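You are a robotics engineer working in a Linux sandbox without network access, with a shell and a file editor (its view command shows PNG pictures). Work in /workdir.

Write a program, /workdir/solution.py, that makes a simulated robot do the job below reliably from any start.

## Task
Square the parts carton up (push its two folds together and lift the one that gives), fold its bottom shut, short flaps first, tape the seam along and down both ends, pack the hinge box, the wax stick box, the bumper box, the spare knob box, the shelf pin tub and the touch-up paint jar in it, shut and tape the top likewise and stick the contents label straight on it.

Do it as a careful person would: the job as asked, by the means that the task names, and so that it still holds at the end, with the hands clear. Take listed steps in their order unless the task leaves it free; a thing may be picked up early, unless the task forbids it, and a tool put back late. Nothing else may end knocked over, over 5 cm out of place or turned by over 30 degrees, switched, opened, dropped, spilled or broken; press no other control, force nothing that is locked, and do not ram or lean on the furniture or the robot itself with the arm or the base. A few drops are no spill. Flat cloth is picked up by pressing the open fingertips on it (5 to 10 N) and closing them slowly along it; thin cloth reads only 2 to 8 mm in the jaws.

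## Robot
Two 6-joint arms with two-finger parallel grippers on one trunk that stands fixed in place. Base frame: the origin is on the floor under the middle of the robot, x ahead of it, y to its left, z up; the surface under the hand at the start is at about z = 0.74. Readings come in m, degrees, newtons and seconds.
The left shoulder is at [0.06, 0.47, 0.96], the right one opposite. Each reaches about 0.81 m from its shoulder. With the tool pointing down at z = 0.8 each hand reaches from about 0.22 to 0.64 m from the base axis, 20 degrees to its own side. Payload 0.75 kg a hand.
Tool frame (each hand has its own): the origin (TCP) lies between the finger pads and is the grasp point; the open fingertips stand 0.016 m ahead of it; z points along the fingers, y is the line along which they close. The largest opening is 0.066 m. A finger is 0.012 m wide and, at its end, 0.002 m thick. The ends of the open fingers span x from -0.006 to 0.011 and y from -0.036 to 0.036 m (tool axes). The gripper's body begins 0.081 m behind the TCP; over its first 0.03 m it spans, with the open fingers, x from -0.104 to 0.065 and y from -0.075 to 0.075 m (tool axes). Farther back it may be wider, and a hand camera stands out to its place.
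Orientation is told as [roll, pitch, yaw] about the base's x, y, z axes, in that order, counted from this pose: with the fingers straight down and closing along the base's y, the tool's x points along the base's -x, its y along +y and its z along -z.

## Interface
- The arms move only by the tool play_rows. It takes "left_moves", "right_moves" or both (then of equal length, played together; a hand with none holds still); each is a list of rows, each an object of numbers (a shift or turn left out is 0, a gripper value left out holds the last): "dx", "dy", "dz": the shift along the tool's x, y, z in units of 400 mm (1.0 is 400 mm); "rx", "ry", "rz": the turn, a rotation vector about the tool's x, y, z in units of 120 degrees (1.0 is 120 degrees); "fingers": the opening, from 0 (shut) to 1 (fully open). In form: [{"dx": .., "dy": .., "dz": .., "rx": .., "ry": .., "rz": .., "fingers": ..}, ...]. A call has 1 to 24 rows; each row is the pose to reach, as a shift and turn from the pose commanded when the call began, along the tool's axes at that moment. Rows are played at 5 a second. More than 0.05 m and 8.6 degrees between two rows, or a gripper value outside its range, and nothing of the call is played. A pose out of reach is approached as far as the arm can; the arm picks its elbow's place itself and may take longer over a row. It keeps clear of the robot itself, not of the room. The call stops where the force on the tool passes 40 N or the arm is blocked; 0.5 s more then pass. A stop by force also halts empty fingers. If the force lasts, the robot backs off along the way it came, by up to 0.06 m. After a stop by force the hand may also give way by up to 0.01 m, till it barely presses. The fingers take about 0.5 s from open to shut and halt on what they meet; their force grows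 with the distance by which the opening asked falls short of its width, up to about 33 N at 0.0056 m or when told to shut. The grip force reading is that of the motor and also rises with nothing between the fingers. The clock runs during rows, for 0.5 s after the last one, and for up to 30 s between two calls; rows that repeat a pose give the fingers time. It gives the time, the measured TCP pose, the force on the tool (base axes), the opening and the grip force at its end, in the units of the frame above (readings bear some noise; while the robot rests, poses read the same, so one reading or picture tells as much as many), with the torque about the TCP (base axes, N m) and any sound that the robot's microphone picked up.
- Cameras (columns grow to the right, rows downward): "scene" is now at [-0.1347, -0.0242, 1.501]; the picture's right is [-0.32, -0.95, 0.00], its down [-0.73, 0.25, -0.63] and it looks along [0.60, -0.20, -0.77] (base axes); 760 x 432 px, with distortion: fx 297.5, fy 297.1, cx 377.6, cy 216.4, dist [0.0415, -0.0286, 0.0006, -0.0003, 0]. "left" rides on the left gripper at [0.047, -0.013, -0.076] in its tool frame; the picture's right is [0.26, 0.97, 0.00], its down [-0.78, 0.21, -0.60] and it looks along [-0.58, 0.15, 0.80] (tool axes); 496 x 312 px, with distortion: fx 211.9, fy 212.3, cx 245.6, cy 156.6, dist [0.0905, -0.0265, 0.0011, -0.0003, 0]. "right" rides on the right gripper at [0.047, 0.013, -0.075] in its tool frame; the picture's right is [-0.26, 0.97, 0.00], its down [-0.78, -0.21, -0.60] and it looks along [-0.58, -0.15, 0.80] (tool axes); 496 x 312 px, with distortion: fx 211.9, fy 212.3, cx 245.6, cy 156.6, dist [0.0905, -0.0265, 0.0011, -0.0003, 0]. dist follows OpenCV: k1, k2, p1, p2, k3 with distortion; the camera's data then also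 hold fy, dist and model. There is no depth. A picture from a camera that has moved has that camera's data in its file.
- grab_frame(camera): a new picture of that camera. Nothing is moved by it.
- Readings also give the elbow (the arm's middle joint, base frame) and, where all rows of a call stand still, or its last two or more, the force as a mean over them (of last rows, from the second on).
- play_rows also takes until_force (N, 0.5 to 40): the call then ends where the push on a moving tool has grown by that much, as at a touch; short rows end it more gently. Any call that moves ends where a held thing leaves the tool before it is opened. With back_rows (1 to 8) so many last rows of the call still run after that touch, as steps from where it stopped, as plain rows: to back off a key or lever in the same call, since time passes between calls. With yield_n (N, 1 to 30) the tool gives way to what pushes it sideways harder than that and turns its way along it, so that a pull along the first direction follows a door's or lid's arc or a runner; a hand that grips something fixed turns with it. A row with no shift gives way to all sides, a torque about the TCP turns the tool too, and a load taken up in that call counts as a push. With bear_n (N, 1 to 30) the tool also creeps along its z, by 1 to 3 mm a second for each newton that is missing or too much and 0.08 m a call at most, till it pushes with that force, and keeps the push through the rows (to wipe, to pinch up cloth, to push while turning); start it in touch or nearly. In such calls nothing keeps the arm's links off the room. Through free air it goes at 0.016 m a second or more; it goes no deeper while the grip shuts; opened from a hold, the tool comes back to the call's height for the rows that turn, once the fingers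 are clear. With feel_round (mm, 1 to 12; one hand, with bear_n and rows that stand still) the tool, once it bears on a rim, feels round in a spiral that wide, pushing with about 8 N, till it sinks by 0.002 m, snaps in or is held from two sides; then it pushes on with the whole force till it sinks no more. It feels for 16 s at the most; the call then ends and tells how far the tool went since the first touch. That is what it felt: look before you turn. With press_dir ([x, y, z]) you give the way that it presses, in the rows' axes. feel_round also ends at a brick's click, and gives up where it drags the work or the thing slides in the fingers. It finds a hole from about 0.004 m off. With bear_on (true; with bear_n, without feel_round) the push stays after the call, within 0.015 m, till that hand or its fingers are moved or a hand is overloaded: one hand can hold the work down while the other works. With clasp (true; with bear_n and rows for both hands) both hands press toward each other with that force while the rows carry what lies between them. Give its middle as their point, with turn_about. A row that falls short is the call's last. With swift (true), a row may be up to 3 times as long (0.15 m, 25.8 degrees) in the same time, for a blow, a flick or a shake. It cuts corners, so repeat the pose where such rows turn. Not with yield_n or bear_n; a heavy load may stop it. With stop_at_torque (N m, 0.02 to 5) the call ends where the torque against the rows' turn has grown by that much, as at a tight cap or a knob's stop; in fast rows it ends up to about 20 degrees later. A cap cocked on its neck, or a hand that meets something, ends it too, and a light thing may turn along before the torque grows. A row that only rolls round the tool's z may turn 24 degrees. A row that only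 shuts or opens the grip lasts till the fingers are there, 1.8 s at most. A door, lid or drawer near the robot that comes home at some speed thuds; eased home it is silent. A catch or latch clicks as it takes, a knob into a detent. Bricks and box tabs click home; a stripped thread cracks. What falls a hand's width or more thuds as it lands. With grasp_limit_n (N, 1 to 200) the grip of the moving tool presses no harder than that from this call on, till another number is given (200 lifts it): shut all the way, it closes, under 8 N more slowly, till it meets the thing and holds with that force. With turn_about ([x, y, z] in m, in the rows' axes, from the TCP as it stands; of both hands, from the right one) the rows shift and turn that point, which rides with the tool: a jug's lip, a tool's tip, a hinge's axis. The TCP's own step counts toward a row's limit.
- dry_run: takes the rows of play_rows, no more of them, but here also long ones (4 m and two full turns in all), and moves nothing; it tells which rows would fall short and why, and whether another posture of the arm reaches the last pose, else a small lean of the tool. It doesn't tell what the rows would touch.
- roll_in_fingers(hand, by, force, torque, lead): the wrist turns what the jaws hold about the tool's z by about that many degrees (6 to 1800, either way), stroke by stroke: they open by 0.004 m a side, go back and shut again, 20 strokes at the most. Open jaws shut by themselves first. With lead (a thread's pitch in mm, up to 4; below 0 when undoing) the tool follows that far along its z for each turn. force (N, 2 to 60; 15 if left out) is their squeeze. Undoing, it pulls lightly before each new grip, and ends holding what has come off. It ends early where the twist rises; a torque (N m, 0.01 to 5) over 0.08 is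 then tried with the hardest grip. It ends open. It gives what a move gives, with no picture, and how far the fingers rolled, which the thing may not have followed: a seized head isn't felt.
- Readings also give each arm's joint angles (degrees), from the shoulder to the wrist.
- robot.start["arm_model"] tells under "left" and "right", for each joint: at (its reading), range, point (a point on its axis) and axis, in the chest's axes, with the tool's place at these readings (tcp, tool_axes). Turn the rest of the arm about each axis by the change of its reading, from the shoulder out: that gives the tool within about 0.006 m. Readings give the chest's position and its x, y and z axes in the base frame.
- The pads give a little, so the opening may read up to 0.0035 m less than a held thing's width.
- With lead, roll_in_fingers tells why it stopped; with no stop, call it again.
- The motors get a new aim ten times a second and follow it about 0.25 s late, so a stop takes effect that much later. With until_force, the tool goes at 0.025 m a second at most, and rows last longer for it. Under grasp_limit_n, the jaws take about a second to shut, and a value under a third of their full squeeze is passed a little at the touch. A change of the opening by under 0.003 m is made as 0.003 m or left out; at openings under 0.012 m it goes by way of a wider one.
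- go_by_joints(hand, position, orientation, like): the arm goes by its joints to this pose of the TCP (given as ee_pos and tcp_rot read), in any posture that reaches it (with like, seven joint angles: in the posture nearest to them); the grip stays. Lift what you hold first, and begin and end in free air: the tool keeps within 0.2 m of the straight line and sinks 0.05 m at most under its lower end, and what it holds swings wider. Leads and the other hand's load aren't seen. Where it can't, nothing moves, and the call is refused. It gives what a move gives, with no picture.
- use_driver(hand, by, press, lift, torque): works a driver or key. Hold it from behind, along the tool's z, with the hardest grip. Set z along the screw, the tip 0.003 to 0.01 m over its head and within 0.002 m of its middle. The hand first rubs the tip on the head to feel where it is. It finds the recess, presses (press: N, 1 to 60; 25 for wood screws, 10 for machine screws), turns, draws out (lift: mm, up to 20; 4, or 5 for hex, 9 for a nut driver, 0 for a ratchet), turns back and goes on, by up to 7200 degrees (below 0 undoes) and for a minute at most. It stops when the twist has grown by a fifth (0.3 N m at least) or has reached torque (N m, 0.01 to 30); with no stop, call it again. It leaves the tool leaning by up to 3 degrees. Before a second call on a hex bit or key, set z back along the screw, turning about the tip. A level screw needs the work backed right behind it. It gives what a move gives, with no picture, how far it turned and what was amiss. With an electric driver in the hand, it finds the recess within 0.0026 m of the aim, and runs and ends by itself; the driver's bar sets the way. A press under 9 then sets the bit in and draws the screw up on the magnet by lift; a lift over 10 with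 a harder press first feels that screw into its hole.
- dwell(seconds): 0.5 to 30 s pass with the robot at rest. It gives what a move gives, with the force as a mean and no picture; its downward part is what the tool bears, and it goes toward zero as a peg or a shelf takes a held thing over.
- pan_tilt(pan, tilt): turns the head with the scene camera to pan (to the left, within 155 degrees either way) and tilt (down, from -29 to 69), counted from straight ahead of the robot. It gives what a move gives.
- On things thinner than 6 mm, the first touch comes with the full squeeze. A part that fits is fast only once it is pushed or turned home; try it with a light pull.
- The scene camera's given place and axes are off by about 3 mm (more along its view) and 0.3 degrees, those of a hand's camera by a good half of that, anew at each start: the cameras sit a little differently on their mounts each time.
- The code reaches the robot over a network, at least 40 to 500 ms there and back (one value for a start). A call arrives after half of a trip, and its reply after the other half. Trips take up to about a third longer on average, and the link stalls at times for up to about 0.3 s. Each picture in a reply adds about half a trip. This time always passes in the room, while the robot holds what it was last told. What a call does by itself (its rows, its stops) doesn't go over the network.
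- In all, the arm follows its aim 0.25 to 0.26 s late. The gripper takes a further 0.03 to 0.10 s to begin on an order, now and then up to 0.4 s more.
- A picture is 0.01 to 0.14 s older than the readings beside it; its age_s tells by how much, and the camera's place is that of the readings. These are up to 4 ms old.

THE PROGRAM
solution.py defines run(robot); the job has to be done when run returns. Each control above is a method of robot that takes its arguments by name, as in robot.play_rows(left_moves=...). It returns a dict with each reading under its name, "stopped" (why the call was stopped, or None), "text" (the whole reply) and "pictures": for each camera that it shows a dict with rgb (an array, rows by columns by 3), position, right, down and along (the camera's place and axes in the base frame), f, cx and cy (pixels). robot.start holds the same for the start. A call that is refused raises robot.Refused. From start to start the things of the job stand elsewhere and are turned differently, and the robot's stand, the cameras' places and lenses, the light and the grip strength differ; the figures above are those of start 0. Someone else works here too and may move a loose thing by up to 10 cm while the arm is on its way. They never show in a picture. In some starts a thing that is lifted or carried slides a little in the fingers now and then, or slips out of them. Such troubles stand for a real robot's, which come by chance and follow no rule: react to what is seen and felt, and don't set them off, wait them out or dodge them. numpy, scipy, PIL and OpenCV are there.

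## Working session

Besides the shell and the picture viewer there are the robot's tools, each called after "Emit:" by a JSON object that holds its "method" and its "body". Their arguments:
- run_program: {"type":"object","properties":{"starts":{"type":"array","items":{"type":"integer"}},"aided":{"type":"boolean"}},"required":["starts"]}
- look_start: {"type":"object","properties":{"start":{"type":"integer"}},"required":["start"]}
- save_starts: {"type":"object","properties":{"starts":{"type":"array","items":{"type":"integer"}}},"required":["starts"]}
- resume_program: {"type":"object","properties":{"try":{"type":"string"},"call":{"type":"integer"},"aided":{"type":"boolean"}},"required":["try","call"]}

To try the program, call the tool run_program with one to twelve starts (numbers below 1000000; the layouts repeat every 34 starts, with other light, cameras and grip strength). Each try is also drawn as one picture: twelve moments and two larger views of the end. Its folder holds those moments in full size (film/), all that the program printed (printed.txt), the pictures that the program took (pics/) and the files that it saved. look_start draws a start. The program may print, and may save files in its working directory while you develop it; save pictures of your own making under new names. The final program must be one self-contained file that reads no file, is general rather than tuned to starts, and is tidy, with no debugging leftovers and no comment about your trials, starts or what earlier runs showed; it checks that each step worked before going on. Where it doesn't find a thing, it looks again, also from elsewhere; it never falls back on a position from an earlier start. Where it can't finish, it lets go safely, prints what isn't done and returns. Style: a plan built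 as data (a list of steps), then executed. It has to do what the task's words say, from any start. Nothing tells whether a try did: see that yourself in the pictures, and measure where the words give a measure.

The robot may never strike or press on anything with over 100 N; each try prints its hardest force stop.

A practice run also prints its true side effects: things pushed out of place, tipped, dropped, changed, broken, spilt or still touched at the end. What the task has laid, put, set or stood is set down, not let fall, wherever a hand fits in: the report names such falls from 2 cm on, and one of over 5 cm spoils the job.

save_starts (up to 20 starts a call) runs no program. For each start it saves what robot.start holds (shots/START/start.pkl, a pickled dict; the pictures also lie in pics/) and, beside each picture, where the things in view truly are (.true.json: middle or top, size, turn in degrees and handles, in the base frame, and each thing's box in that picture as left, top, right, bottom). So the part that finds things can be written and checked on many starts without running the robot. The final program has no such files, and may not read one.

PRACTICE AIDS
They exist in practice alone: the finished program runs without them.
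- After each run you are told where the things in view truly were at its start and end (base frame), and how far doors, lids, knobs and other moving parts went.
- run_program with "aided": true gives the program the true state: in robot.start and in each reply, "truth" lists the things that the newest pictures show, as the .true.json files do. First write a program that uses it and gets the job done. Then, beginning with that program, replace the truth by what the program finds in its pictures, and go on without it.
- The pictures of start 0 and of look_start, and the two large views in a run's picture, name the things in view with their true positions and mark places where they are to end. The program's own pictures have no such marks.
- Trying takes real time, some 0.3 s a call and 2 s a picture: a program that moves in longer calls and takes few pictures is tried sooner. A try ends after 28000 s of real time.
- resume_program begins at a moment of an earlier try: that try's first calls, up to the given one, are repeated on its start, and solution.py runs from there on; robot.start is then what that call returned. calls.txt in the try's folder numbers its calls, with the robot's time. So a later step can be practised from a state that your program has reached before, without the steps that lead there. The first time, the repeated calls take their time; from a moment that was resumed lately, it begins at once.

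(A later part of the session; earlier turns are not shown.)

```bash
cd /workdir && cat src/finding.py src/things.py src/plan.py
```

```text
# ---------------------------------------------------------------- finding the things

def fit_item(item, views, reaches=(0.012, 0.006, 0.003), blocks=()):
    """The item moved to where the pictures show it, and how well it fits there."""
    def moved(x):
        return Item(item.name, vec(x[0], x[1], item.foot[2]), x[2], item.size)

    x, share = fit_shape(lambda x: moved(x).points(), lambda view, points: [(item.tint, outline(view, points))],
                         [*item.foot[:2], item.yaw], vec(0.02, 0.02, 0.01 if item.round else 30), views, reaches, lambda x: blocks)
    return moved(x), share


def filling(item, view):
    """How much of the item's outline the picture fills with its colours."""
    inner = in_and_around(view, item.points())[0].reshape(-1, 2)
    inner = inner[view.shows(inner, 1)]
    if len(inner) < 20:
        return 0.0
    own, grey = (view.sample(view.tint(tint), inner) for tint in (item.tint, "grey"))
    return own.mean() if item.round else min(1.0, own.mean() / 0.3) * np.maximum(own, grey).mean()


def likeness(item, view):
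    """How well the picture agrees with the item standing there, from 0 to about 1."""
    inner, outer = in_and_around(view, item.points())
    standing_out = filling(item, view) - view.sample(view.tint(item.tint), outer).mean()
    pale = np.clip(0.5 + 5 * (view.sample(view.light, inner)[2:].mean() + 0.25), 0, 1)
    return standing_out * {TUB: pale, JAR: 1 - pale}.get(item.name, 1)


def find_item(name, view, low, high, level=TABLE, blocks=()):
    """The likeliest place of an item between two corners of the bench, and how sure that is."""
    sample = Item(name, np.zeros(3), 0)
    xs, ys = grid(low, high, 0.004)
    top = view.top_view(view.tint(sample.tint), xs, ys, level + sample.size[2] / 2)
    blobs = cv2.GaussianBlur(top, (0, 0), 3.5) - 0.8 * cv2.GaussianBlur(top, (0, 0), 9)

    def climb(item, turns):
        for step in (0.013, 0.007, 0.004):
            item = max((Item(name, item.foot + vec(dx, dy, 0), item.yaw + turn * step / 0.013) for turn in turns
                        for dx in (-step, 0, step) for dy in (-step, 0, step)), key=lambda guess: likeness(guess, view))
        return item

    options = [(0.0, sample)]
    for i, j in peaks(blobs, 8, 11):
        guesses = [Item(name, vec(xs[i], ys[j], level), yaw) for yaw in ([0] if sample.round else range(0, 180, 45))]
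        for guess in guesses if view.sees(guesses[0].points(), blocks).mean() > 0.2 else ():
            guess = climb(guess, [0] if sample.round else (-14, 0, 14))
            if likeness(guess, view) > max(0.2, 0.8 * options[-1][0]):
                fitted, share = fit_item(guess, [view], blocks=blocks)
                if not blocks or distances(fitted.blocks()[0][0][None], stacked(blocks))[0] > 0.012:
                    options = sorted(options + [(share * likeness(fitted, view), fitted)], key=lambda option: option[0])
    return options[-1][::-1]


def level_shape(points):
    """The function that places points by x, y and yaw."""
    return lambda x: vec(x[0], x[1], 0) + points @ about_z(np.radians(x[2])).T


LEVEL_SPREAD = vec(0.02, 0.02, 10)


def find_label(view, low, high, level=LABEL_LEVEL, yaw=0.0):
    xs, ys = grid(low, high, 0.003)
    x, score = match(view.top_view(view.tint("white"), xs, ys, level), xs, ys, border(LABEL - 0.01), border(LABEL + 0.016),
                     yaw + np.arange(-44, 45, 4))
    return Feeder(x, x[2]), score


def fit_label(feeder, views, level=LABEL_LEVEL):
    sheet = level_shape(border(LABEL, 1) + level * Z)
    x, share = fit_shape(sheet, lambda view, points: [("white", outline(view, points))], [*feeder.middle[:2], feeder.yaw],
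                         LEVEL_SPREAD, views, (0.008, 0.004, 0.002))
    return Feeder(x, x[2]), share


def find_gun(view, low, high):
    xs, ys = grid(low, high, 0.003)
    plus = np.vstack([ring(HUB, 0.025), border((0.11, 0.006), 5) + 0.005 * X])
    minus = np.vstack([ring(HUB, 0.048), border((0.15, 0.075), 5)])
    x, score = match(view.top_view(view.tint("red"), xs, ys, GUN_LEVEL + 0.02), xs, ys, plus, minus, range(-60, 61, 4))
    return Gun(x, x[2]), score


def gun_edges(view, points):
    return [("red", outline(view, points[:18]) + outline(view, points[18:], 18))]


def fit_gun(gun, views):
    x, share = fit_shape(level_shape(GUN_RED + GUN_LEVEL * Z), gun_edges, [*gun.handle[:2], gun.yaw], LEVEL_SPREAD, views,
                         (0.012, 0.006, 0.003))
    return Gun(x, x[2]), share


def fit_grip(points, edges, grip, pose, views, reaches):
    """A grip as the pictures show it: the thing may have slid and pivoted between the fingers of a hand at this pose."""
    def changed(x):
        return grip[0] + vec(x[0], 0, x[1]), rot(Y, x[2]) @ grip[1]

    def shape(x):
        p, axes = changed(x)
        return pose[0] + (points - p) @ axes @ pose[1].T

    fits = []
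    for pivot in (0, -12, 12, -26, 26):
        fits.append(fit_shape(shape, edges, [0, 0, pivot], vec(0.01, 0.01, 15), views, reaches))
        if fits[-1][1] > 0.8:
            break
    x, share = max(fits, key=lambda fit: fit[1])
    return changed(x), share


def pivot_between(a, b):
    return float(np.linalg.norm(turn_of(a[1] @ b[1].T)))


def find_flat(view, low, high):
    xs, ys = grid(low, high, 0.002)
    light = view.top_view(view.light, xs, ys, TABLE + 0.011)
    dark = np.clip((cv2.GaussianBlur(light, (0, 0), 4) - light) / 0.1, -0.3, 1) * view.top_view(view.tint("wood"), xs, ys, TABLE + 0.011)
    lines = np.vstack([np.linspace(a, b, 30) for a, b in FLAT_LINES.reshape(-1, 2, 3)])
    beside = np.vstack([lines + 0.011 * heading(a) for a in (45, 135, 225, 315)])
    x, score = match(cv2.GaussianBlur(dark, (0, 0), 1), xs, ys, lines, beside, np.arange(-135, -44, 1.5))
    return Flat(x, x[2]), score


def fit_flat(flat, views):
    pairs = [(k, k + 1) for k in range(0, len(FLAT_LINES), 2)]
    x, share = fit_shape(level_shape(FLAT_LINES), lambda view, points: [("line", pairs)], [*flat.middle[:2], flat.yaw],
                         LEVEL_SPREAD, views, (0.008, 0.004, 0.002))
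    return Flat(x, x[2]), share


def fit_carton(carton, views, reaches=(0.016, 0.008, 0.004)):
    def moved(x):
        return Carton(x, x[2], carton.stance, x[3:5], x[5])

    spread = vec(0.02, 0.02, 10, 6, 10, 1 if carton.stance == UPRIGHT else 10)
    x, share = fit_shape(lambda x: moved(x).points(), lambda view, points: [("any", carton.edges())],
                         [*carton.centre[:2], carton.yaw, *carton.flaps, carton.shear], spread, views, reaches, lambda x: moved(x).blocks())
    return moved(x), share


def find_carton(carton, view):
    """The carton at the place near its last one where the picture has most of its edges."""
    slopes = np.dstack([cv2.Sobel(cv2.GaussianBlur(view.light, (0, 0), 1.5), -1, *way) for way in ((1, 0), (0, 1))])
    xs, ys = grid((-0.13, -0.13), (0.135, 0.135), 0.006)
    shifts, guesses = np.array([vec(x, y, 0) for x in xs for y in ys]), []
    for turn in range(-24, 25, 4):
        guess = Carton(carton.centre, carton.yaw + turn, carton.stance, carton.flaps, carton.shear)
        weights, _, normals = edge_points(view, guess.points(), guess.edges(), guess.blocks(), 7)
        if len(weights):
            across = (view.sample(slopes, view.project(shifts[:, None] + weights @ guess.points())) * normals).sum(2)
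            score = np.tanh(np.abs(across) / 0.35).mean(1).reshape(len(xs), len(ys))
            guesses += [(score[i, j], xs[i], ys[j], guess.yaw) for i, j in peaks(score, 3, 5)]
    fits = [fit_carton(Carton(carton.centre + vec(x, y, 0), yaw, carton.stance, carton.flaps, carton.shear), [view], (0.01, 0.006, 0.004))
            for _, x, y, yaw in sorted(guesses)[-6:]]
    return max(fits + [(carton, 0.0)], key=lambda fit: fit[1])


def tape_contrast(view, K, along, up):
    """How much more orange the carton is in its middle than at its sides; not a number where that is hidden."""
    points = np.array([K.at(along, across, up) for across in np.linspace(-0.07, 0.07, 29)])
    orange = view.sample(view.red - view.blue, view.project(points))
    return float(np.median(orange[11:18]) - np.median(np.r_[orange[:5], orange[-5:]])) if view.sees(points[11:18]).all() else np.nan


class Clutter:
    """A map of the bench: how far each place is from anything that lies there, and how far to the left its front is bare."""

    def __init__(self, views, mark):
        self.xs, self.ys = grid((0.15, -0.35), (0.75, 0.85), 0.003)
        x, y = np.meshgrid(self.xs, self.ys, indexing="ij")
        points, bare = np.stack([x, y, np.full_like(x, TABLE + 0.003)], -1), np.zeros(x.shape, bool)
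        taken = x < mark[0] - 0.19
        for view in views:
            seen = view.sees(points.reshape(-1, 3)).reshape(x.shape)
            odd = np.max([view.tint(name) for name in ("blue", "green", "yellow", "red", "grey")] + [view.tint("orange") - 0.25], 0)
            odd = view.sample(odd, view.project(points)) > 0.3
            odd &= y > mark[1] + 0.25
            taken, bare = taken | seen & odd, bare | seen & ~odd
        self.free = ndimage.distance_transform_edt(bare & ~taken) * 0.003
        front = (taken & (np.abs(x - mark[0] + 0.08) < 0.06) & (y > mark[1] + 0.48)).sum(0) > 5
        self.bare_to = self.ys[front].min(initial=self.ys[-1])

    def room(self, points):
        at = (np.asarray(points)[:, :2] - [self.xs[0], self.ys[0]]) / 0.003
        return float(ndimage.map_coordinates(self.free, at.T, order=1).min())


# ---------------------------------------------------------------- the other things of the job

HINGES, WAX, BUMPERS, KNOB, TUB, JAR = ("hinge box", "wax stick box", "bumper box", "spare knob box", "shelf pin tub",
                                        "touch-up paint jar")
ITEMS = {HINGES: ("blue", (0.078, 0.044, 0.040)), WAX: ("orange", (0.075, 0.032, 0.022)), BUMPERS: ("yellow", (0.062, 0.040, 0.020)),
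         KNOB: ("green", (0.046, 0.042, 0.040)), TUB: ("grey", (0.041, 0.041, 0.034)), JAR: ("dark", (0.041, 0.041, 0.042))}


class Item:
    """A thing to pack: the middle of its underside and the direction of its length."""

    def __init__(self, name, foot, yaw, size=None):
        self.name, self.foot, self.yaw = name, np.array(foot, float), yaw
        self.tint, self.round = ITEMS[name][0], name in (TUB, JAR)
        self.size = vec(*ITEMS[name][1]) if size is None else size

    def blocks(self):
        middle = self.foot + self.size[2] / 2 * Z
        if self.round:
            return [block(middle, self.size * [0.92, 0.38, 1], rot(Z, a)) for a in (0, 45, 90, 135)]
        return [block(middle, self.size, rot(Z, self.yaw))]

    def points(self):
        if self.round:
            return np.vstack([ring(self.foot, 0.019), ring(self.foot + self.size[2] * Z, 0.0205)])
        return corners(self.blocks()[0])

    def symmetries(self):
        turns = range(0, 360, 20) if self.round else range(0, 360, 90 if self.name == KNOB else 180)
        return [Item(self.name, self.foot, wrap(self.yaw + turn), self.size[[1, 0, 2]] if turn % 180 == 90 else self.size) for turn in turns]

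    def fingers(self, spare):
        return min(1.0, (self.size[1] + spare) / FULL_OPENING)

    def grip(self, tilt, along=0.0):
        """Tool pose in the item's frame, closing across it and leaning back along it by tilt."""
        return vec(along, 0, max(0.0195, self.size[2] - 0.015)), rot(Y, -tilt) @ DOWN

    def balls(self, grip):
        r = min(self.size[1:]) / 2
        reach = self.size / 2 - r
        centres = np.array([vec(x, y, self.size[2] / 2) for x in (-reach[0], 0, reach[0]) for y in (-reach[1], reach[1])])
        return np.column_stack([(centres - grip[0]) @ grip[1], np.full(len(centres), 1.15 * r)])


Berth = namedtuple("Berth", "first last across level tilts offset")
BERTHS = {WAX: Berth(-0.066, -0.079, 0.004, 0.007, (-12, -6), 0.0225), BUMPERS: Berth(0.072, 0.086, -0.008, 0.007, (36, 42), -0.016),
          HINGES: Berth(0.002, 0.002, -0.042, 0.006, (8, 14, 20), 0), JAR: Berth(-0.022, -0.022, 0.042, 0.005, (4, 11, 17), 0),
          TUB: Berth(0.044, 0.028, 0.042, 0.006, (20, 26), 0), KNOB: Berth(0.002, 0.002, -0.042, 0.046, (8, 14, 21), 0)}


def packing_grips(item):
    return [item.grip(tilt, BERTHS[item.name].offset) for tilt in BERTHS[item.name].tilts]


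def square_grips(item):
    return [item.grip(tilt) for tilt in (0, 15, -15, 28, -28, 40, 50)]


def slanting_grips(item):
    """Grips for the edge of an arm's reach: the item rights itself between the fingers."""
    return [(p + abs(side) * 0.0002 * Z, rot(Z, turn) @ rot(X, side) @ axes)
            for p, axes in map(item.grip, (20, 35, 48)) for turn in (-30, -15, 0, 15, 30) for side in (-14, 0, 14)]


def placed(grip, origin, axes):
    """The tool pose for a grip on a thing whose frame has this origin and these axes."""
    return origin + axes @ grip[0], axes @ grip[1]


def raised(pose, by):
    return pose[0] + by * Z, pose[1]


LABEL, LABEL_LEVEL, LABEL_ACROSS = vec(0.114, 0.076), TABLE + 0.075, 0.044


class Feeder:
    """The label feeder, given by the middle of its label and the direction from the label's free edge inward."""

    def __init__(self, middle, yaw):
        self.middle, self.yaw, self.axes = vec(*middle[:2], LABEL_LEVEL), yaw, rot(Z, yaw)

    def blocks(self):
        return [block(self.middle + self.axes @ vec(0.026, 0, -0.0375), (0.12, 0.12, 0.075), self.axes)]

    def label_blocks(self):
        return [block(self.middle, (*LABEL, 0.002), self.axes)]


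ROLLER, HUB, RIM, GUN_LEVEL = vec(0.2355, -0.0348, 0), vec(0.128, 0.0286, 0.024), vec(0.128, 0.0795, -0.029), TABLE + 0.029
GUN_RED = np.vstack([ring(HUB, 0.0353)] + [corners(block((0.0075, 0, 0), (0.1245, *size))) for size in ((0.018, 0.027), (0.011, 0.034))])
GUN_GRIP = (vec(0.056, 0, 0.003), aim(0, 90, 180))
GUN_BALLS = np.array([(x, 0, 0, 0.018) for x in np.linspace(-0.05, 0.08, 6)]
                     + [(*(HUB * [1, 1, 0] + 0.025 * heading(a)), 0.03) for a in range(0, 360, 60)]
                     + [(0.2376, -0.0348, z, 0.0125) for z in (-0.016, 0, 0.016)] + [(0.2, -0.02, 0, 0.02)])


def in_tool(balls, grip):
    return np.column_stack([(balls[:, :3] - grip[0]) @ grip[1], balls[:, 3]])


GUN_HELD = in_tool(GUN_BALLS, GUN_GRIP)


class Gun:
    """The tape gun lying on its side: the middle of its handle and the direction from there toward the roller."""

    def __init__(self, handle, yaw):
        self.handle, self.yaw, self.axes = vec(*handle[:2], GUN_LEVEL), yaw, rot(Z, yaw)

    def blocks(self):
        return [block(self.handle + self.axes @ centre, size, self.axes)
                for centre, size in ((vec(0.01, 0, 0), (0.14, 0.02, 0.036)), (vec(0.165, 0.017, 0), (0.17, 0.125, 0.058)))]


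# ---------------------------------------------------------------- the plan

class Job(Labeller):
    def empty_hands(self):
        """Stop pressing, and put down what the hands hold."""
        for hand in HANDS:
            if self.arm[hand].push.any():
                self.lift_off(hand)
        if "gun" not in self.things and self.held[R] is not None:
            self.return_gun()
        for hand, (item, grip) in self.carried.items():
            if item.name not in self.things and item.name not in self.packed and self.held[hand] is not None:
                self.set_down(hand, item, grip)

    def look_round(self):
        """Find the loose items again."""
        loose = [name for name in self.items if name not in self.packed]
        for name in loose:
            self.note_item(self.items[name])
        if loose:
            self.note_items(self.scene(10), loose)

    def look_for_carton(self, before):
        """Find the carton again, as it is thought to be or as it was before."""
        if before is not None:
            view = self.scene()
            fits = [fit for guess in (before, self.carton) for fit in (fit_carton(guess, [view]), find_carton(guess, view))]
            carton, share = max(fits, key=lambda fit: fit[1])
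            check(self, "carton", carton, share)  # DEV
            self.note_carton(carton if share > 0.8 else before)

    def attempt(self, action, *arguments):
        try:
            action(self, *arguments)
        except (Trouble, self.robot.Refused) as trouble:
            print("Trouble:", trouble)
            return False
        return True

    def carry_out(self, step):
        """Do a step; after any trouble, clear the hands, look again and start it anew."""
        before = self.carton
        for _ in range(step.tries):
            if all(self.attempt(*action) for action in step.actions):
                return True
            for action in ((Job.empty_hands,), (Job.rest,), (Job.look_round,), (Job.look_for_carton, before)):
                self.attempt(*action)
        return False


Step = namedtuple("Step", "what actions tries", defaults=(4,))


def closing(end, stance):
    place = Job.bring_to_closing_place, stance
    return [Step(f"fold the {end} shut, short flaps first", [place, (Job.fold, "short"), (Job.fold, "long")]),
            Step(f"tape the {end}", [place, (Job.tape,)])]


PLAN = [
    Step("calibrate the arms and cameras", [(Job.calibrate,)], 2),
    Step("find the things", [(Job.survey,)]),
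    *(Step("set the items aside", [(Job.clear_one,)], 5) for _ in ITEMS),
    Step("square the carton up", [(Job.slide_flat,), (Job.square,)]),
    Step("stand the carton bottom up", [(Job.bring_to_closing_place, ON_FLAPS)]),
    *closing("bottom", ON_FLAPS),
    Step("turn the carton over", [(Job.bring_to_packing_place,)]),
    *(Step(f"pack the {name}", [(Job.bring_to_packing_place,), (Job.pack, name)], 5) for name in BERTHS),
    *closing("top", UPRIGHT),
    Step("stick the label on", [(Job.bring_to_label_place,), (Job.stick_label,)], 3),
]


def run(robot):
    MOUNT.update(NOMINAL)
    job = Job(robot)
    for number, step in enumerate(PLAN):
        if not job.carry_out(step):
            print("Not done:", "; ".join(dict.fromkeys(left.what for left in PLAN[number:])))
            break
    else:
        print("The carton is packed, taped and labelled.")
    job.attempt(Job.rest)
```

```bash
cd /workdir && cat src/core.py
```

```text
from collections import namedtuple
from functools import lru_cache
from itertools import chain as one_by_one

import cv2
import numpy as np
from scipy import ndimage
from scipy.optimize import least_squares, minimize
from scipy.sparse.csgraph import dijkstra
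from scipy.spatial.distance import cdist
from scipy.spatial.transform import Rotation

# ---------------------------------------------------------------- geometry

X, Y, Z = np.eye(3)
TABLE = 0.74
DOWN = np.diag([-1.0, 1.0, -1.0])
HANDS = ("left", "right")
OTHER = {"left": "right", "right": "left"}
FULL_OPENING = 0.066


class Trouble(Exception):
    """A step could not be done."""


class OutOfReach(Trouble):
    """The arm cannot take that pose."""


class Slipped(Trouble):
    """What the hand held has left it."""


def vec(*a):
    return np.array(a, float)


def unit(v):
    return np.asarray(v, float) / np.linalg.norm(v)


def rot(axis, degrees):
    return Rotation.from_rotvec(unit(axis) * np.radians(degrees)).as_matrix()


def turn_of(R):
    """Rotation vector of R, in degrees."""
    return Rotation.from_matrix(R).as_rotvec(degrees=True)


def turned(vector):
    return Rotation.from_rotvec(vector, degrees=True).as_matrix()


def heading(degrees):
    return vec(np.cos(np.radians(degrees)), np.sin(np.radians(degrees)), 0)


def azimuth(v):
    return float(np.degrees(np.arctan2(v[1], v[0])))


def wrap(degrees, period=360.0):
    return (degrees + period / 2) % period - period / 2


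def frame(z, y):
    """Tool axes with the fingers along z, closing along y."""
    z = unit(z)
    y = unit(y - np.dot(y, z) * z)
    return np.column_stack([np.cross(y, z), y, z])


def aim(az, down, roll=0.0):
    """Tool axes pointing toward azimuth az and down; at roll 0 the hand camera is underneath."""
    return rot(Z, az) @ rot(Y, 90 + down) @ rot(Z, roll)


def between(a, b, k):
    return a[0] + (b[0] - a[0]) * k, a[1] @ turned(turn_of(a[1].T @ b[1]) * k)


def steps_needed(a, b, step, turn):
    far = max(np.linalg.norm(b[0] - a[0]) / step, np.linalg.norm(turn_of(a[1].T @ b[1])) / turn)
    return max(1, int(np.ceil(far - 1e-6)))


# ---------------------------------------------------------------- arm kinematics

NOMINAL = {"left": (vec(0.06, 0.47, 0.96), np.eye(3)), "right": (vec(0.06, -0.47, 0.96), np.eye(3))}
MOUNT = dict(NOMINAL)  # where the shoulders truly are; set by the calibration
ELBOW = vec(0.0595, 0.0, 0.3)
UPPER_ARM, ELBOW_LEAN = np.linalg.norm(ELBOW), np.arctan2(ELBOW[0], ELBOW[2])
FOREARM, WRIST_TO_TCP = 0.3, 0.1997
JOINT_RANGE = np.radians([[-175, 175], [-104, 70], [2, 178], [-175, 175], [-105, 126], [-175, 175]])
JOINT_SIGN = {"left": vec(-1, 1, 1, -1, 1, -1), "right": np.ones(6)}
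JOINT_FRICTION = np.radians([0.17, 1.0, 0.5, 0.15, 0.23, 0.2])
JOINT_STIFFNESS = vec(170, 230, 200, 60, 110, 25)


def about_z(a):
    c, s = np.cos(a), np.sin(a)
    return np.array([[c, -s, 0], [s, c, 0], [0, 0, 1]])


def about_y(a):
    c, s = np.cos(a), np.sin(a)
    return np.array([[c, 0, s], [0, 1, 0], [-s, 0, c]])


def chain(hand, q, mounts=MOUNT):
    """Point and axis of each joint, and the tool pose."""
    shoulder, base = mounts[hand]
    R0 = base @ about_z(q[0])
    R1 = R0 @ about_y(q[1])
    R2 = R1 @ about_y(q[2])
    R3 = R2 @ about_z(q[3])
    R = R3 @ about_y(q[4]) @ about_z(q[5])
    elbow = shoulder + R1 @ ELBOW
    wrist = elbow + FOREARM * R2[:, 2]
    points = np.array([shoulder, shoulder, elbow, wrist, wrist, wrist])
    axes = np.array([base[:, 2], R0[:, 1], R0[:, 1], R2[:, 2], R3[:, 1], R[:, 2]])
    return points, axes, (wrist + WRIST_TO_TCP * R[:, 2], R)


def fk(hand, q, mounts=MOUNT):
    return chain(hand, q, mounts)[2]


def ik(hand, p, R, near=None):
    """Joint angles for a tool pose, in the wrist posture nearest to `near`."""
    shoulder, base = MOUNT[hand]
    w = (p - WRIST_TO_TCP * R[:, 2] - shoulder) @ base
    cosine = (w @ w - UPPER_ARM ** 2 - FOREARM ** 2) / (2 * UPPER_ARM * FOREARM)
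    if abs(cosine) > 1:
        raise OutOfReach(f"the {hand} arm does not reach {np.round(p, 3)}")
    bend = np.arccos(cosine)
    q0 = np.arctan2(w[1], w[0])
    q1 = (np.arctan2(np.hypot(w[0], w[1]), w[2]) - ELBOW_LEAN
          - np.arctan2(FOREARM * np.sin(bend), UPPER_ARM + FOREARM * cosine))
    q2 = bend + ELBOW_LEAN
    W = (base @ about_z(q0) @ about_y(q1 + q2)).T @ R
    q3, q4, q5 = np.arctan2(W[1, 2], W[0, 2]), np.arccos(np.clip(W[2, 2], -1, 1)), np.arctan2(W[2, 1], -W[2, 0])
    q = vec(q0, q1, q2, q3, q4, q5)
    if near is None:
        return q
    return min((q, other_wrist(q)), key=lambda s: np.abs(s - near).sum())


def other_wrist(q):
    """The second wrist posture that gives the same tool pose."""
    return vec(*q[:3], q[3] - np.copysign(np.pi, q[3]), -q[4], q[5] - np.copysign(np.pi, q[5]))


def densify(poses, step=0.03, turn=6.5):
    out = [poses[0]]
    for a, b in zip(poses, poses[1:]):
        n = steps_needed(a, b, step, turn)
        out += [between(a, b, (i + 1) / n) for i in range(n)]
    return out


def joints_along(hand, poses, q):
    path = []
    for p, R in poses:
        before, q = q, ik(hand, p, R, near=q)
        if np.abs(q - before).max() > 0.9 or np.any(q < JOINT_RANGE[:, 0]) or np.any(q > JOINT_RANGE[:, 1]):
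            raise OutOfReach(f"the {hand} arm's joints cannot follow to {np.round(p, 3)}")
        path.append(q)
    return path


def postures_for(hand, poses):
    """The joint paths that follow all the poses, as (margin, path), best first."""
    poses, found = densify([pose[:2] for pose in poses]), []
    first = ik(hand, *poses[0])
    for q in (first, other_wrist(first)):
        try:
            path = joints_along(hand, poses, q)
            found.append((min(map(joint_margin, path)), path))
        except OutOfReach:
            pass
    if not found:
        raise OutOfReach(f"the {hand} arm cannot follow the way from {np.round(poses[0][0], 3)}")
    return sorted(found, key=lambda f: -f[0])


def joint_margin(q):
    """Degrees left to the nearest joint limit, full stretch or straight wrist."""
    left = min((q - JOINT_RANGE[:, 0]).min(), (JOINT_RANGE[:, 1] - q).min(), q[2] - ELBOW_LEAN - 0.12, abs(q[4]) - 0.1)
    return float(np.degrees(left))


def joint_torques(hand, q, force, at):
    points, axes, _ = chain(hand, q)
    return np.cross(axes, at - points) @ force


def sag(hand, q, load):
    """How far the soft joints give under the arm's own weight and a load (newtons, place in the tool frame)."""
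    points, axes, (p, R) = chain(hand, q)
    own = (joint_torques(hand, q, -5.5 * Z, points[2]) * [0, 1, 0, 0, 0, 0]
           + joint_torques(hand, q, -6.9 * Z, (points[2] + points[3]) / 2) * [0, 1, 1, 0, 0, 0]
           + joint_torques(hand, q, -8.8 * Z, points[3] + 0.08 * R[:, 2]))
    give = np.radians(own * [0, 0.2, 0.17, 0, 0, 0] + [0, -0.72, -0.58, 0, 0, 0])
    return give + joint_torques(hand, q, -load[0] * Z, p + R @ load[1]) / JOINT_STIFFNESS


# ---------------------------------------------------------------- motion

NO_LOAD = (0.0, np.zeros(3))


def halted(reply):
    return bool(reply["stopped"]) or "now the measured one" in reply["text"]


class Arm:
    """One arm's state. Poses are true ones: the readings corrected by the calibrated joint offsets."""

    def __init__(self, hand, reply):
        self.hand = hand
        self.offset = np.zeros(6)
        self.load = NO_LOAD
        self.point = np.zeros(3)
        self.read(reply)
        self.resync()

    def read(self, reply):
        hand = self.hand
        angles = np.radians(np.delete(reply[hand + "_joint angles"], 2))
        self.angles = angles * JOINT_SIGN[hand]
        self.reading = (np.array(reply[hand + "_ee_pos"], float),
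                        Rotation.from_euler("xyz", reply[hand + "_tcp_rot"], degrees=True).as_matrix() @ DOWN)
        self.opening = reply[hand + "_opening"]
        self.force = np.array(reply[hand + "_contact_force"], float)

    def resync(self):
        """Take the measured pose as the commanded one, as the robot does after a stop."""
        self.sent = self.reading
        self.goal = self.q
        self.trim = np.zeros(6)
        self.push = np.zeros(3)

    @property
    def pose(self):
        (p0, R0), (p1, R1) = fk(self.hand, self.angles, NOMINAL), fk(self.hand, self.angles + self.offset)
        return self.reading[0] + p1 - p0, R1 @ R0.T @ self.reading[1]

    @property
    def q(self):
        rough = self.angles + self.offset
        try:
            fine = ik(self.hand, *self.pose, near=rough)
        except OutOfReach:
            return rough
        return fine if np.abs(fine - rough).max() < 0.006 else rough

    @property
    def target(self):
        return fk(self.hand, self.goal)

    def command(self, q, lead, push):
        """The pose to send so that the soft joints come to q while the tool pushes; lead overcomes their friction."""
        c = q - self.offset - sag(self.hand, q, self.load) + self.trim + lead * JOINT_FRICTION
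        p, R = fk(self.hand, q)
        c += joint_torques(self.hand, q, push, p + R @ self.point) / JOINT_STIFFNESS
        c[2] = max(c[2], ELBOW_LEAN + 0.08)
        return fk(self.hand, np.clip(c, JOINT_RANGE[:, 0] + 0.01, JOINT_RANGE[:, 1] - 0.01), NOMINAL)

    def commands(self, path, start, pushes):
        lead, out = np.zeros(6), []
        for before, q, push in zip([start] + path, path, pushes):
            lead = np.clip(lead + (q - before) / np.radians(0.12), -1, 1)
            out.append(self.command(q, lead, push))
        return out + [out[-1], self.command(path[-1], np.zeros(6), pushes[-1])]


class Rig:
    """Moves both arms and takes pictures."""

    def __init__(self, robot):
        self.robot = robot
        self.arm = {hand: Arm(hand, robot.start) for hand in HANDS}
        self.reply = robot.start
        self.held = {hand: None for hand in HANDS}
        self.camera_fix = {name: np.zeros(6) for name in ("scene",) + HANDS}

    def call(self, name, **arguments):
        reply = getattr(self.robot, name)(**arguments)
        if "left_ee_pos" in reply:
            self.reply = reply
            for arm in self.arm.values():
                arm.read(reply)
        return reply

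    def pose(self, hand):
        return self.arm[hand].pose

    def target(self, hand):
        return self.arm[hand].target

    def send(self, poses, fingers, **options):
        """Play commanded poses (hand: list); False if the robot stopped or fell short."""
        rows = {hand: [] for hand in poses}
        for k in range(len(next(iter(poses.values())))):
            last = {hand: rows[hand][-1] if k else self.arm[hand].sent for hand in poses}
            n = max(steps_needed(last[hand], poses[hand][k], 0.048, 8.3) for hand in poses)
            for hand in poses:
                rows[hand] += [between(last[hand], poses[hand][k], (i + 1) / n) for i in range(n)]
        for first in range(0, len(next(iter(rows.values()))), 24):
            moves = {}
            for hand in rows:
                p0, R0 = self.arm[hand].sent
                moves[hand + "_moves"] = [
                    dict(zip(("dx", "dy", "dz", "rx", "ry", "rz"),
                             np.r_[R0.T @ (p - p0) / 0.4, turn_of(R0.T @ R) / 120].tolist()),
                         **({} if fingers.get(hand) is None else {"fingers": float(fingers[hand])}))
                    for p, R in rows[hand][first:first + 24]]
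            reply = self.call("play_rows", **moves, **options)
            for hand in rows:
                if halted(reply):
                    self.arm[hand].resync()
                else:
                    self.arm[hand].sent = rows[hand][first:first + 24][-1]
            if halted(reply):
                self.check_grips()
                return False
            short = [hand for hand in rows if hand + " hand out of reach" in reply["text"]]
            for hand in short:
                self.arm[hand].resync()
                self.by_joints(hand, self.arm[hand].goal)
            if short:
                return False
        return True

    def follow(self, paths, fingers=None, start=None, pushes=None, **options):
        """Follow joint paths (hand: list of joint vectors) of equal length."""
        poses = {}
        for hand, path in paths.items():
            arm = self.arm[hand]
            push = pushes[hand] if pushes else [np.zeros(3)] * len(path)
            poses[hand] = arm.commands(path, (start or {}).get(hand, arm.goal), push)
            arm.goal, arm.push = path[-1], push[-1]
        return self.send(poses, fingers or {}, **options)

    def trace(self, ways, step=0.03, turn=6.5, fingers=None, **options):
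        """Move straight through waypoints, both hands in step. A waypoint is a pose, with or without a force to exert."""
        dense, pushes = {hand: [] for hand in ways}, {hand: [] for hand in ways}
        last = {hand: (*self.target(hand), self.arm[hand].push) for hand in ways}
        for k in range(len(next(iter(ways.values())))):
            new = {hand: (*ways[hand][k], np.zeros(3))[:3] for hand in ways}
            n = max(max(steps_needed(last[hand], new[hand], step, turn), int(np.linalg.norm(new[hand][2] - last[hand][2]) / 5))
                    for hand in ways)
            for hand in ways:
                dense[hand] += [between(last[hand], new[hand], (i + 1) / n) for i in range(n)]
                pushes[hand] += list(np.linspace(last[hand][2], new[hand][2], n + 1)[1:])
            last = new
        paths = {hand: joints_along(hand, dense[hand], self.arm[hand].goal) for hand in ways}
        return self.follow(paths, fingers, pushes=pushes, **options)

    def go(self, hand, p=None, R=None, fingers=None, **options):
        now = self.target(hand)
        pose = (now[0] if p is None else np.asarray(p, float), now[1] if R is None else R)
        return self.trace({hand: [pose]}, fingers={hand: fingers}, **options)

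    def shift(self, hand, by, **options):
        return self.go(hand, self.target(hand)[0] + by, **options)

    def swing_path(self, hand, q, least=1):
        q0 = self.arm[hand].goal
        n = max(least, int(np.degrees(np.abs(q - q0).max()) / 9) + 1)
        while True:
            path = [q0 + (q - q0) * k / n for k in range(n + 1)]
            poses = [fk(hand, s) for s in path]
            if all(steps_needed(a, b, 0.036, 7.0) == 1 for a, b in zip(poses, poses[1:])):
                return path[1:]
            n += 1 + n // 8

    def swing(self, poses, fingers=None, **options):
        """Move by the joints to poses (hand: pose)."""
        goals = {hand: ik(hand, *pose) for hand, pose in poses.items()}
        n = max(len(self.swing_path(hand, q)) for hand, q in goals.items())
        paths = {hand: self.swing_path(hand, q, n) for hand, q in goals.items()}
        n = max(map(len, paths.values()))
        return self.follow({hand: path + path[-1:] * (n - len(path)) for hand, path in paths.items()}, fingers, **options)

    def by_joints(self, hand, q):
        """Go straight by the joints, also through a straight wrist; None if the robot refuses."""
        arm = self.arm[hand]
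        p, R = arm.command(q, np.zeros(6), np.zeros(3))
        like = np.insert(np.degrees(q - arm.offset) * JOINT_SIGN[hand], 2, 0.0)
        try:
            reply = self.call("go_by_joints", hand=hand, position=p.tolist(), like=like.tolist(),
                              orientation=Rotation.from_matrix(R @ DOWN.T).as_euler("xyz", degrees=True).tolist())
        except self.robot.Refused:
            return None
        arm.sent, arm.goal = (p, R), q
        if halted(reply):
            arm.resync()
            self.check_grips()
        return not halted(reply)

    def check_grips(self):
        for hand in HANDS:
            if self.held[hand] is not None and f"({hand} hand): the held thing left" in self.reply["text"]:
                self.let_go(hand)
                raise Slipped(f"something slipped out of the {hand} hand")

    def let_go(self, hand):
        self.held[hand], self.arm[hand].load, self.arm[hand].point = None, NO_LOAD, np.zeros(3)

    def settle(self, hand, within=0.002, tries=3):
        """In free air: work off what is left between the target and the measured pose."""
        arm = self.arm[hand]
        for attempt in range(tries):
            (p, R), (p1, R1) = arm.pose, arm.target
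            if np.linalg.norm(p1 - p) < within and np.linalg.norm(turn_of(R1 @ R.T)) < 0.7:
                break
            q = arm.q
            arm.trim = np.clip(arm.trim + (0.8 if attempt else 0.6) * (arm.goal - q), -0.05, 0.05)
            if not self.follow({hand: [arm.goal]}, start={hand: q}):
                break

    def grip(self, hand, opening, rows=4, **options):
        """Set the fingers (0 shut, 1 open) and return their opening in metres."""
        self.send({hand: [self.arm[hand].sent] * rows}, {hand: min(opening, 1.0)}, **options)
        return self.arm[hand].opening

    def picture(self, camera):
        view = View(self.call("grab_frame", camera=camera)["pictures"][camera])
        if camera in HANDS:
            view.carry(self.arm[camera].reading, self.pose(camera))
        view.p, view.R = view.adjusted(self.camera_fix[camera])
        return view
```

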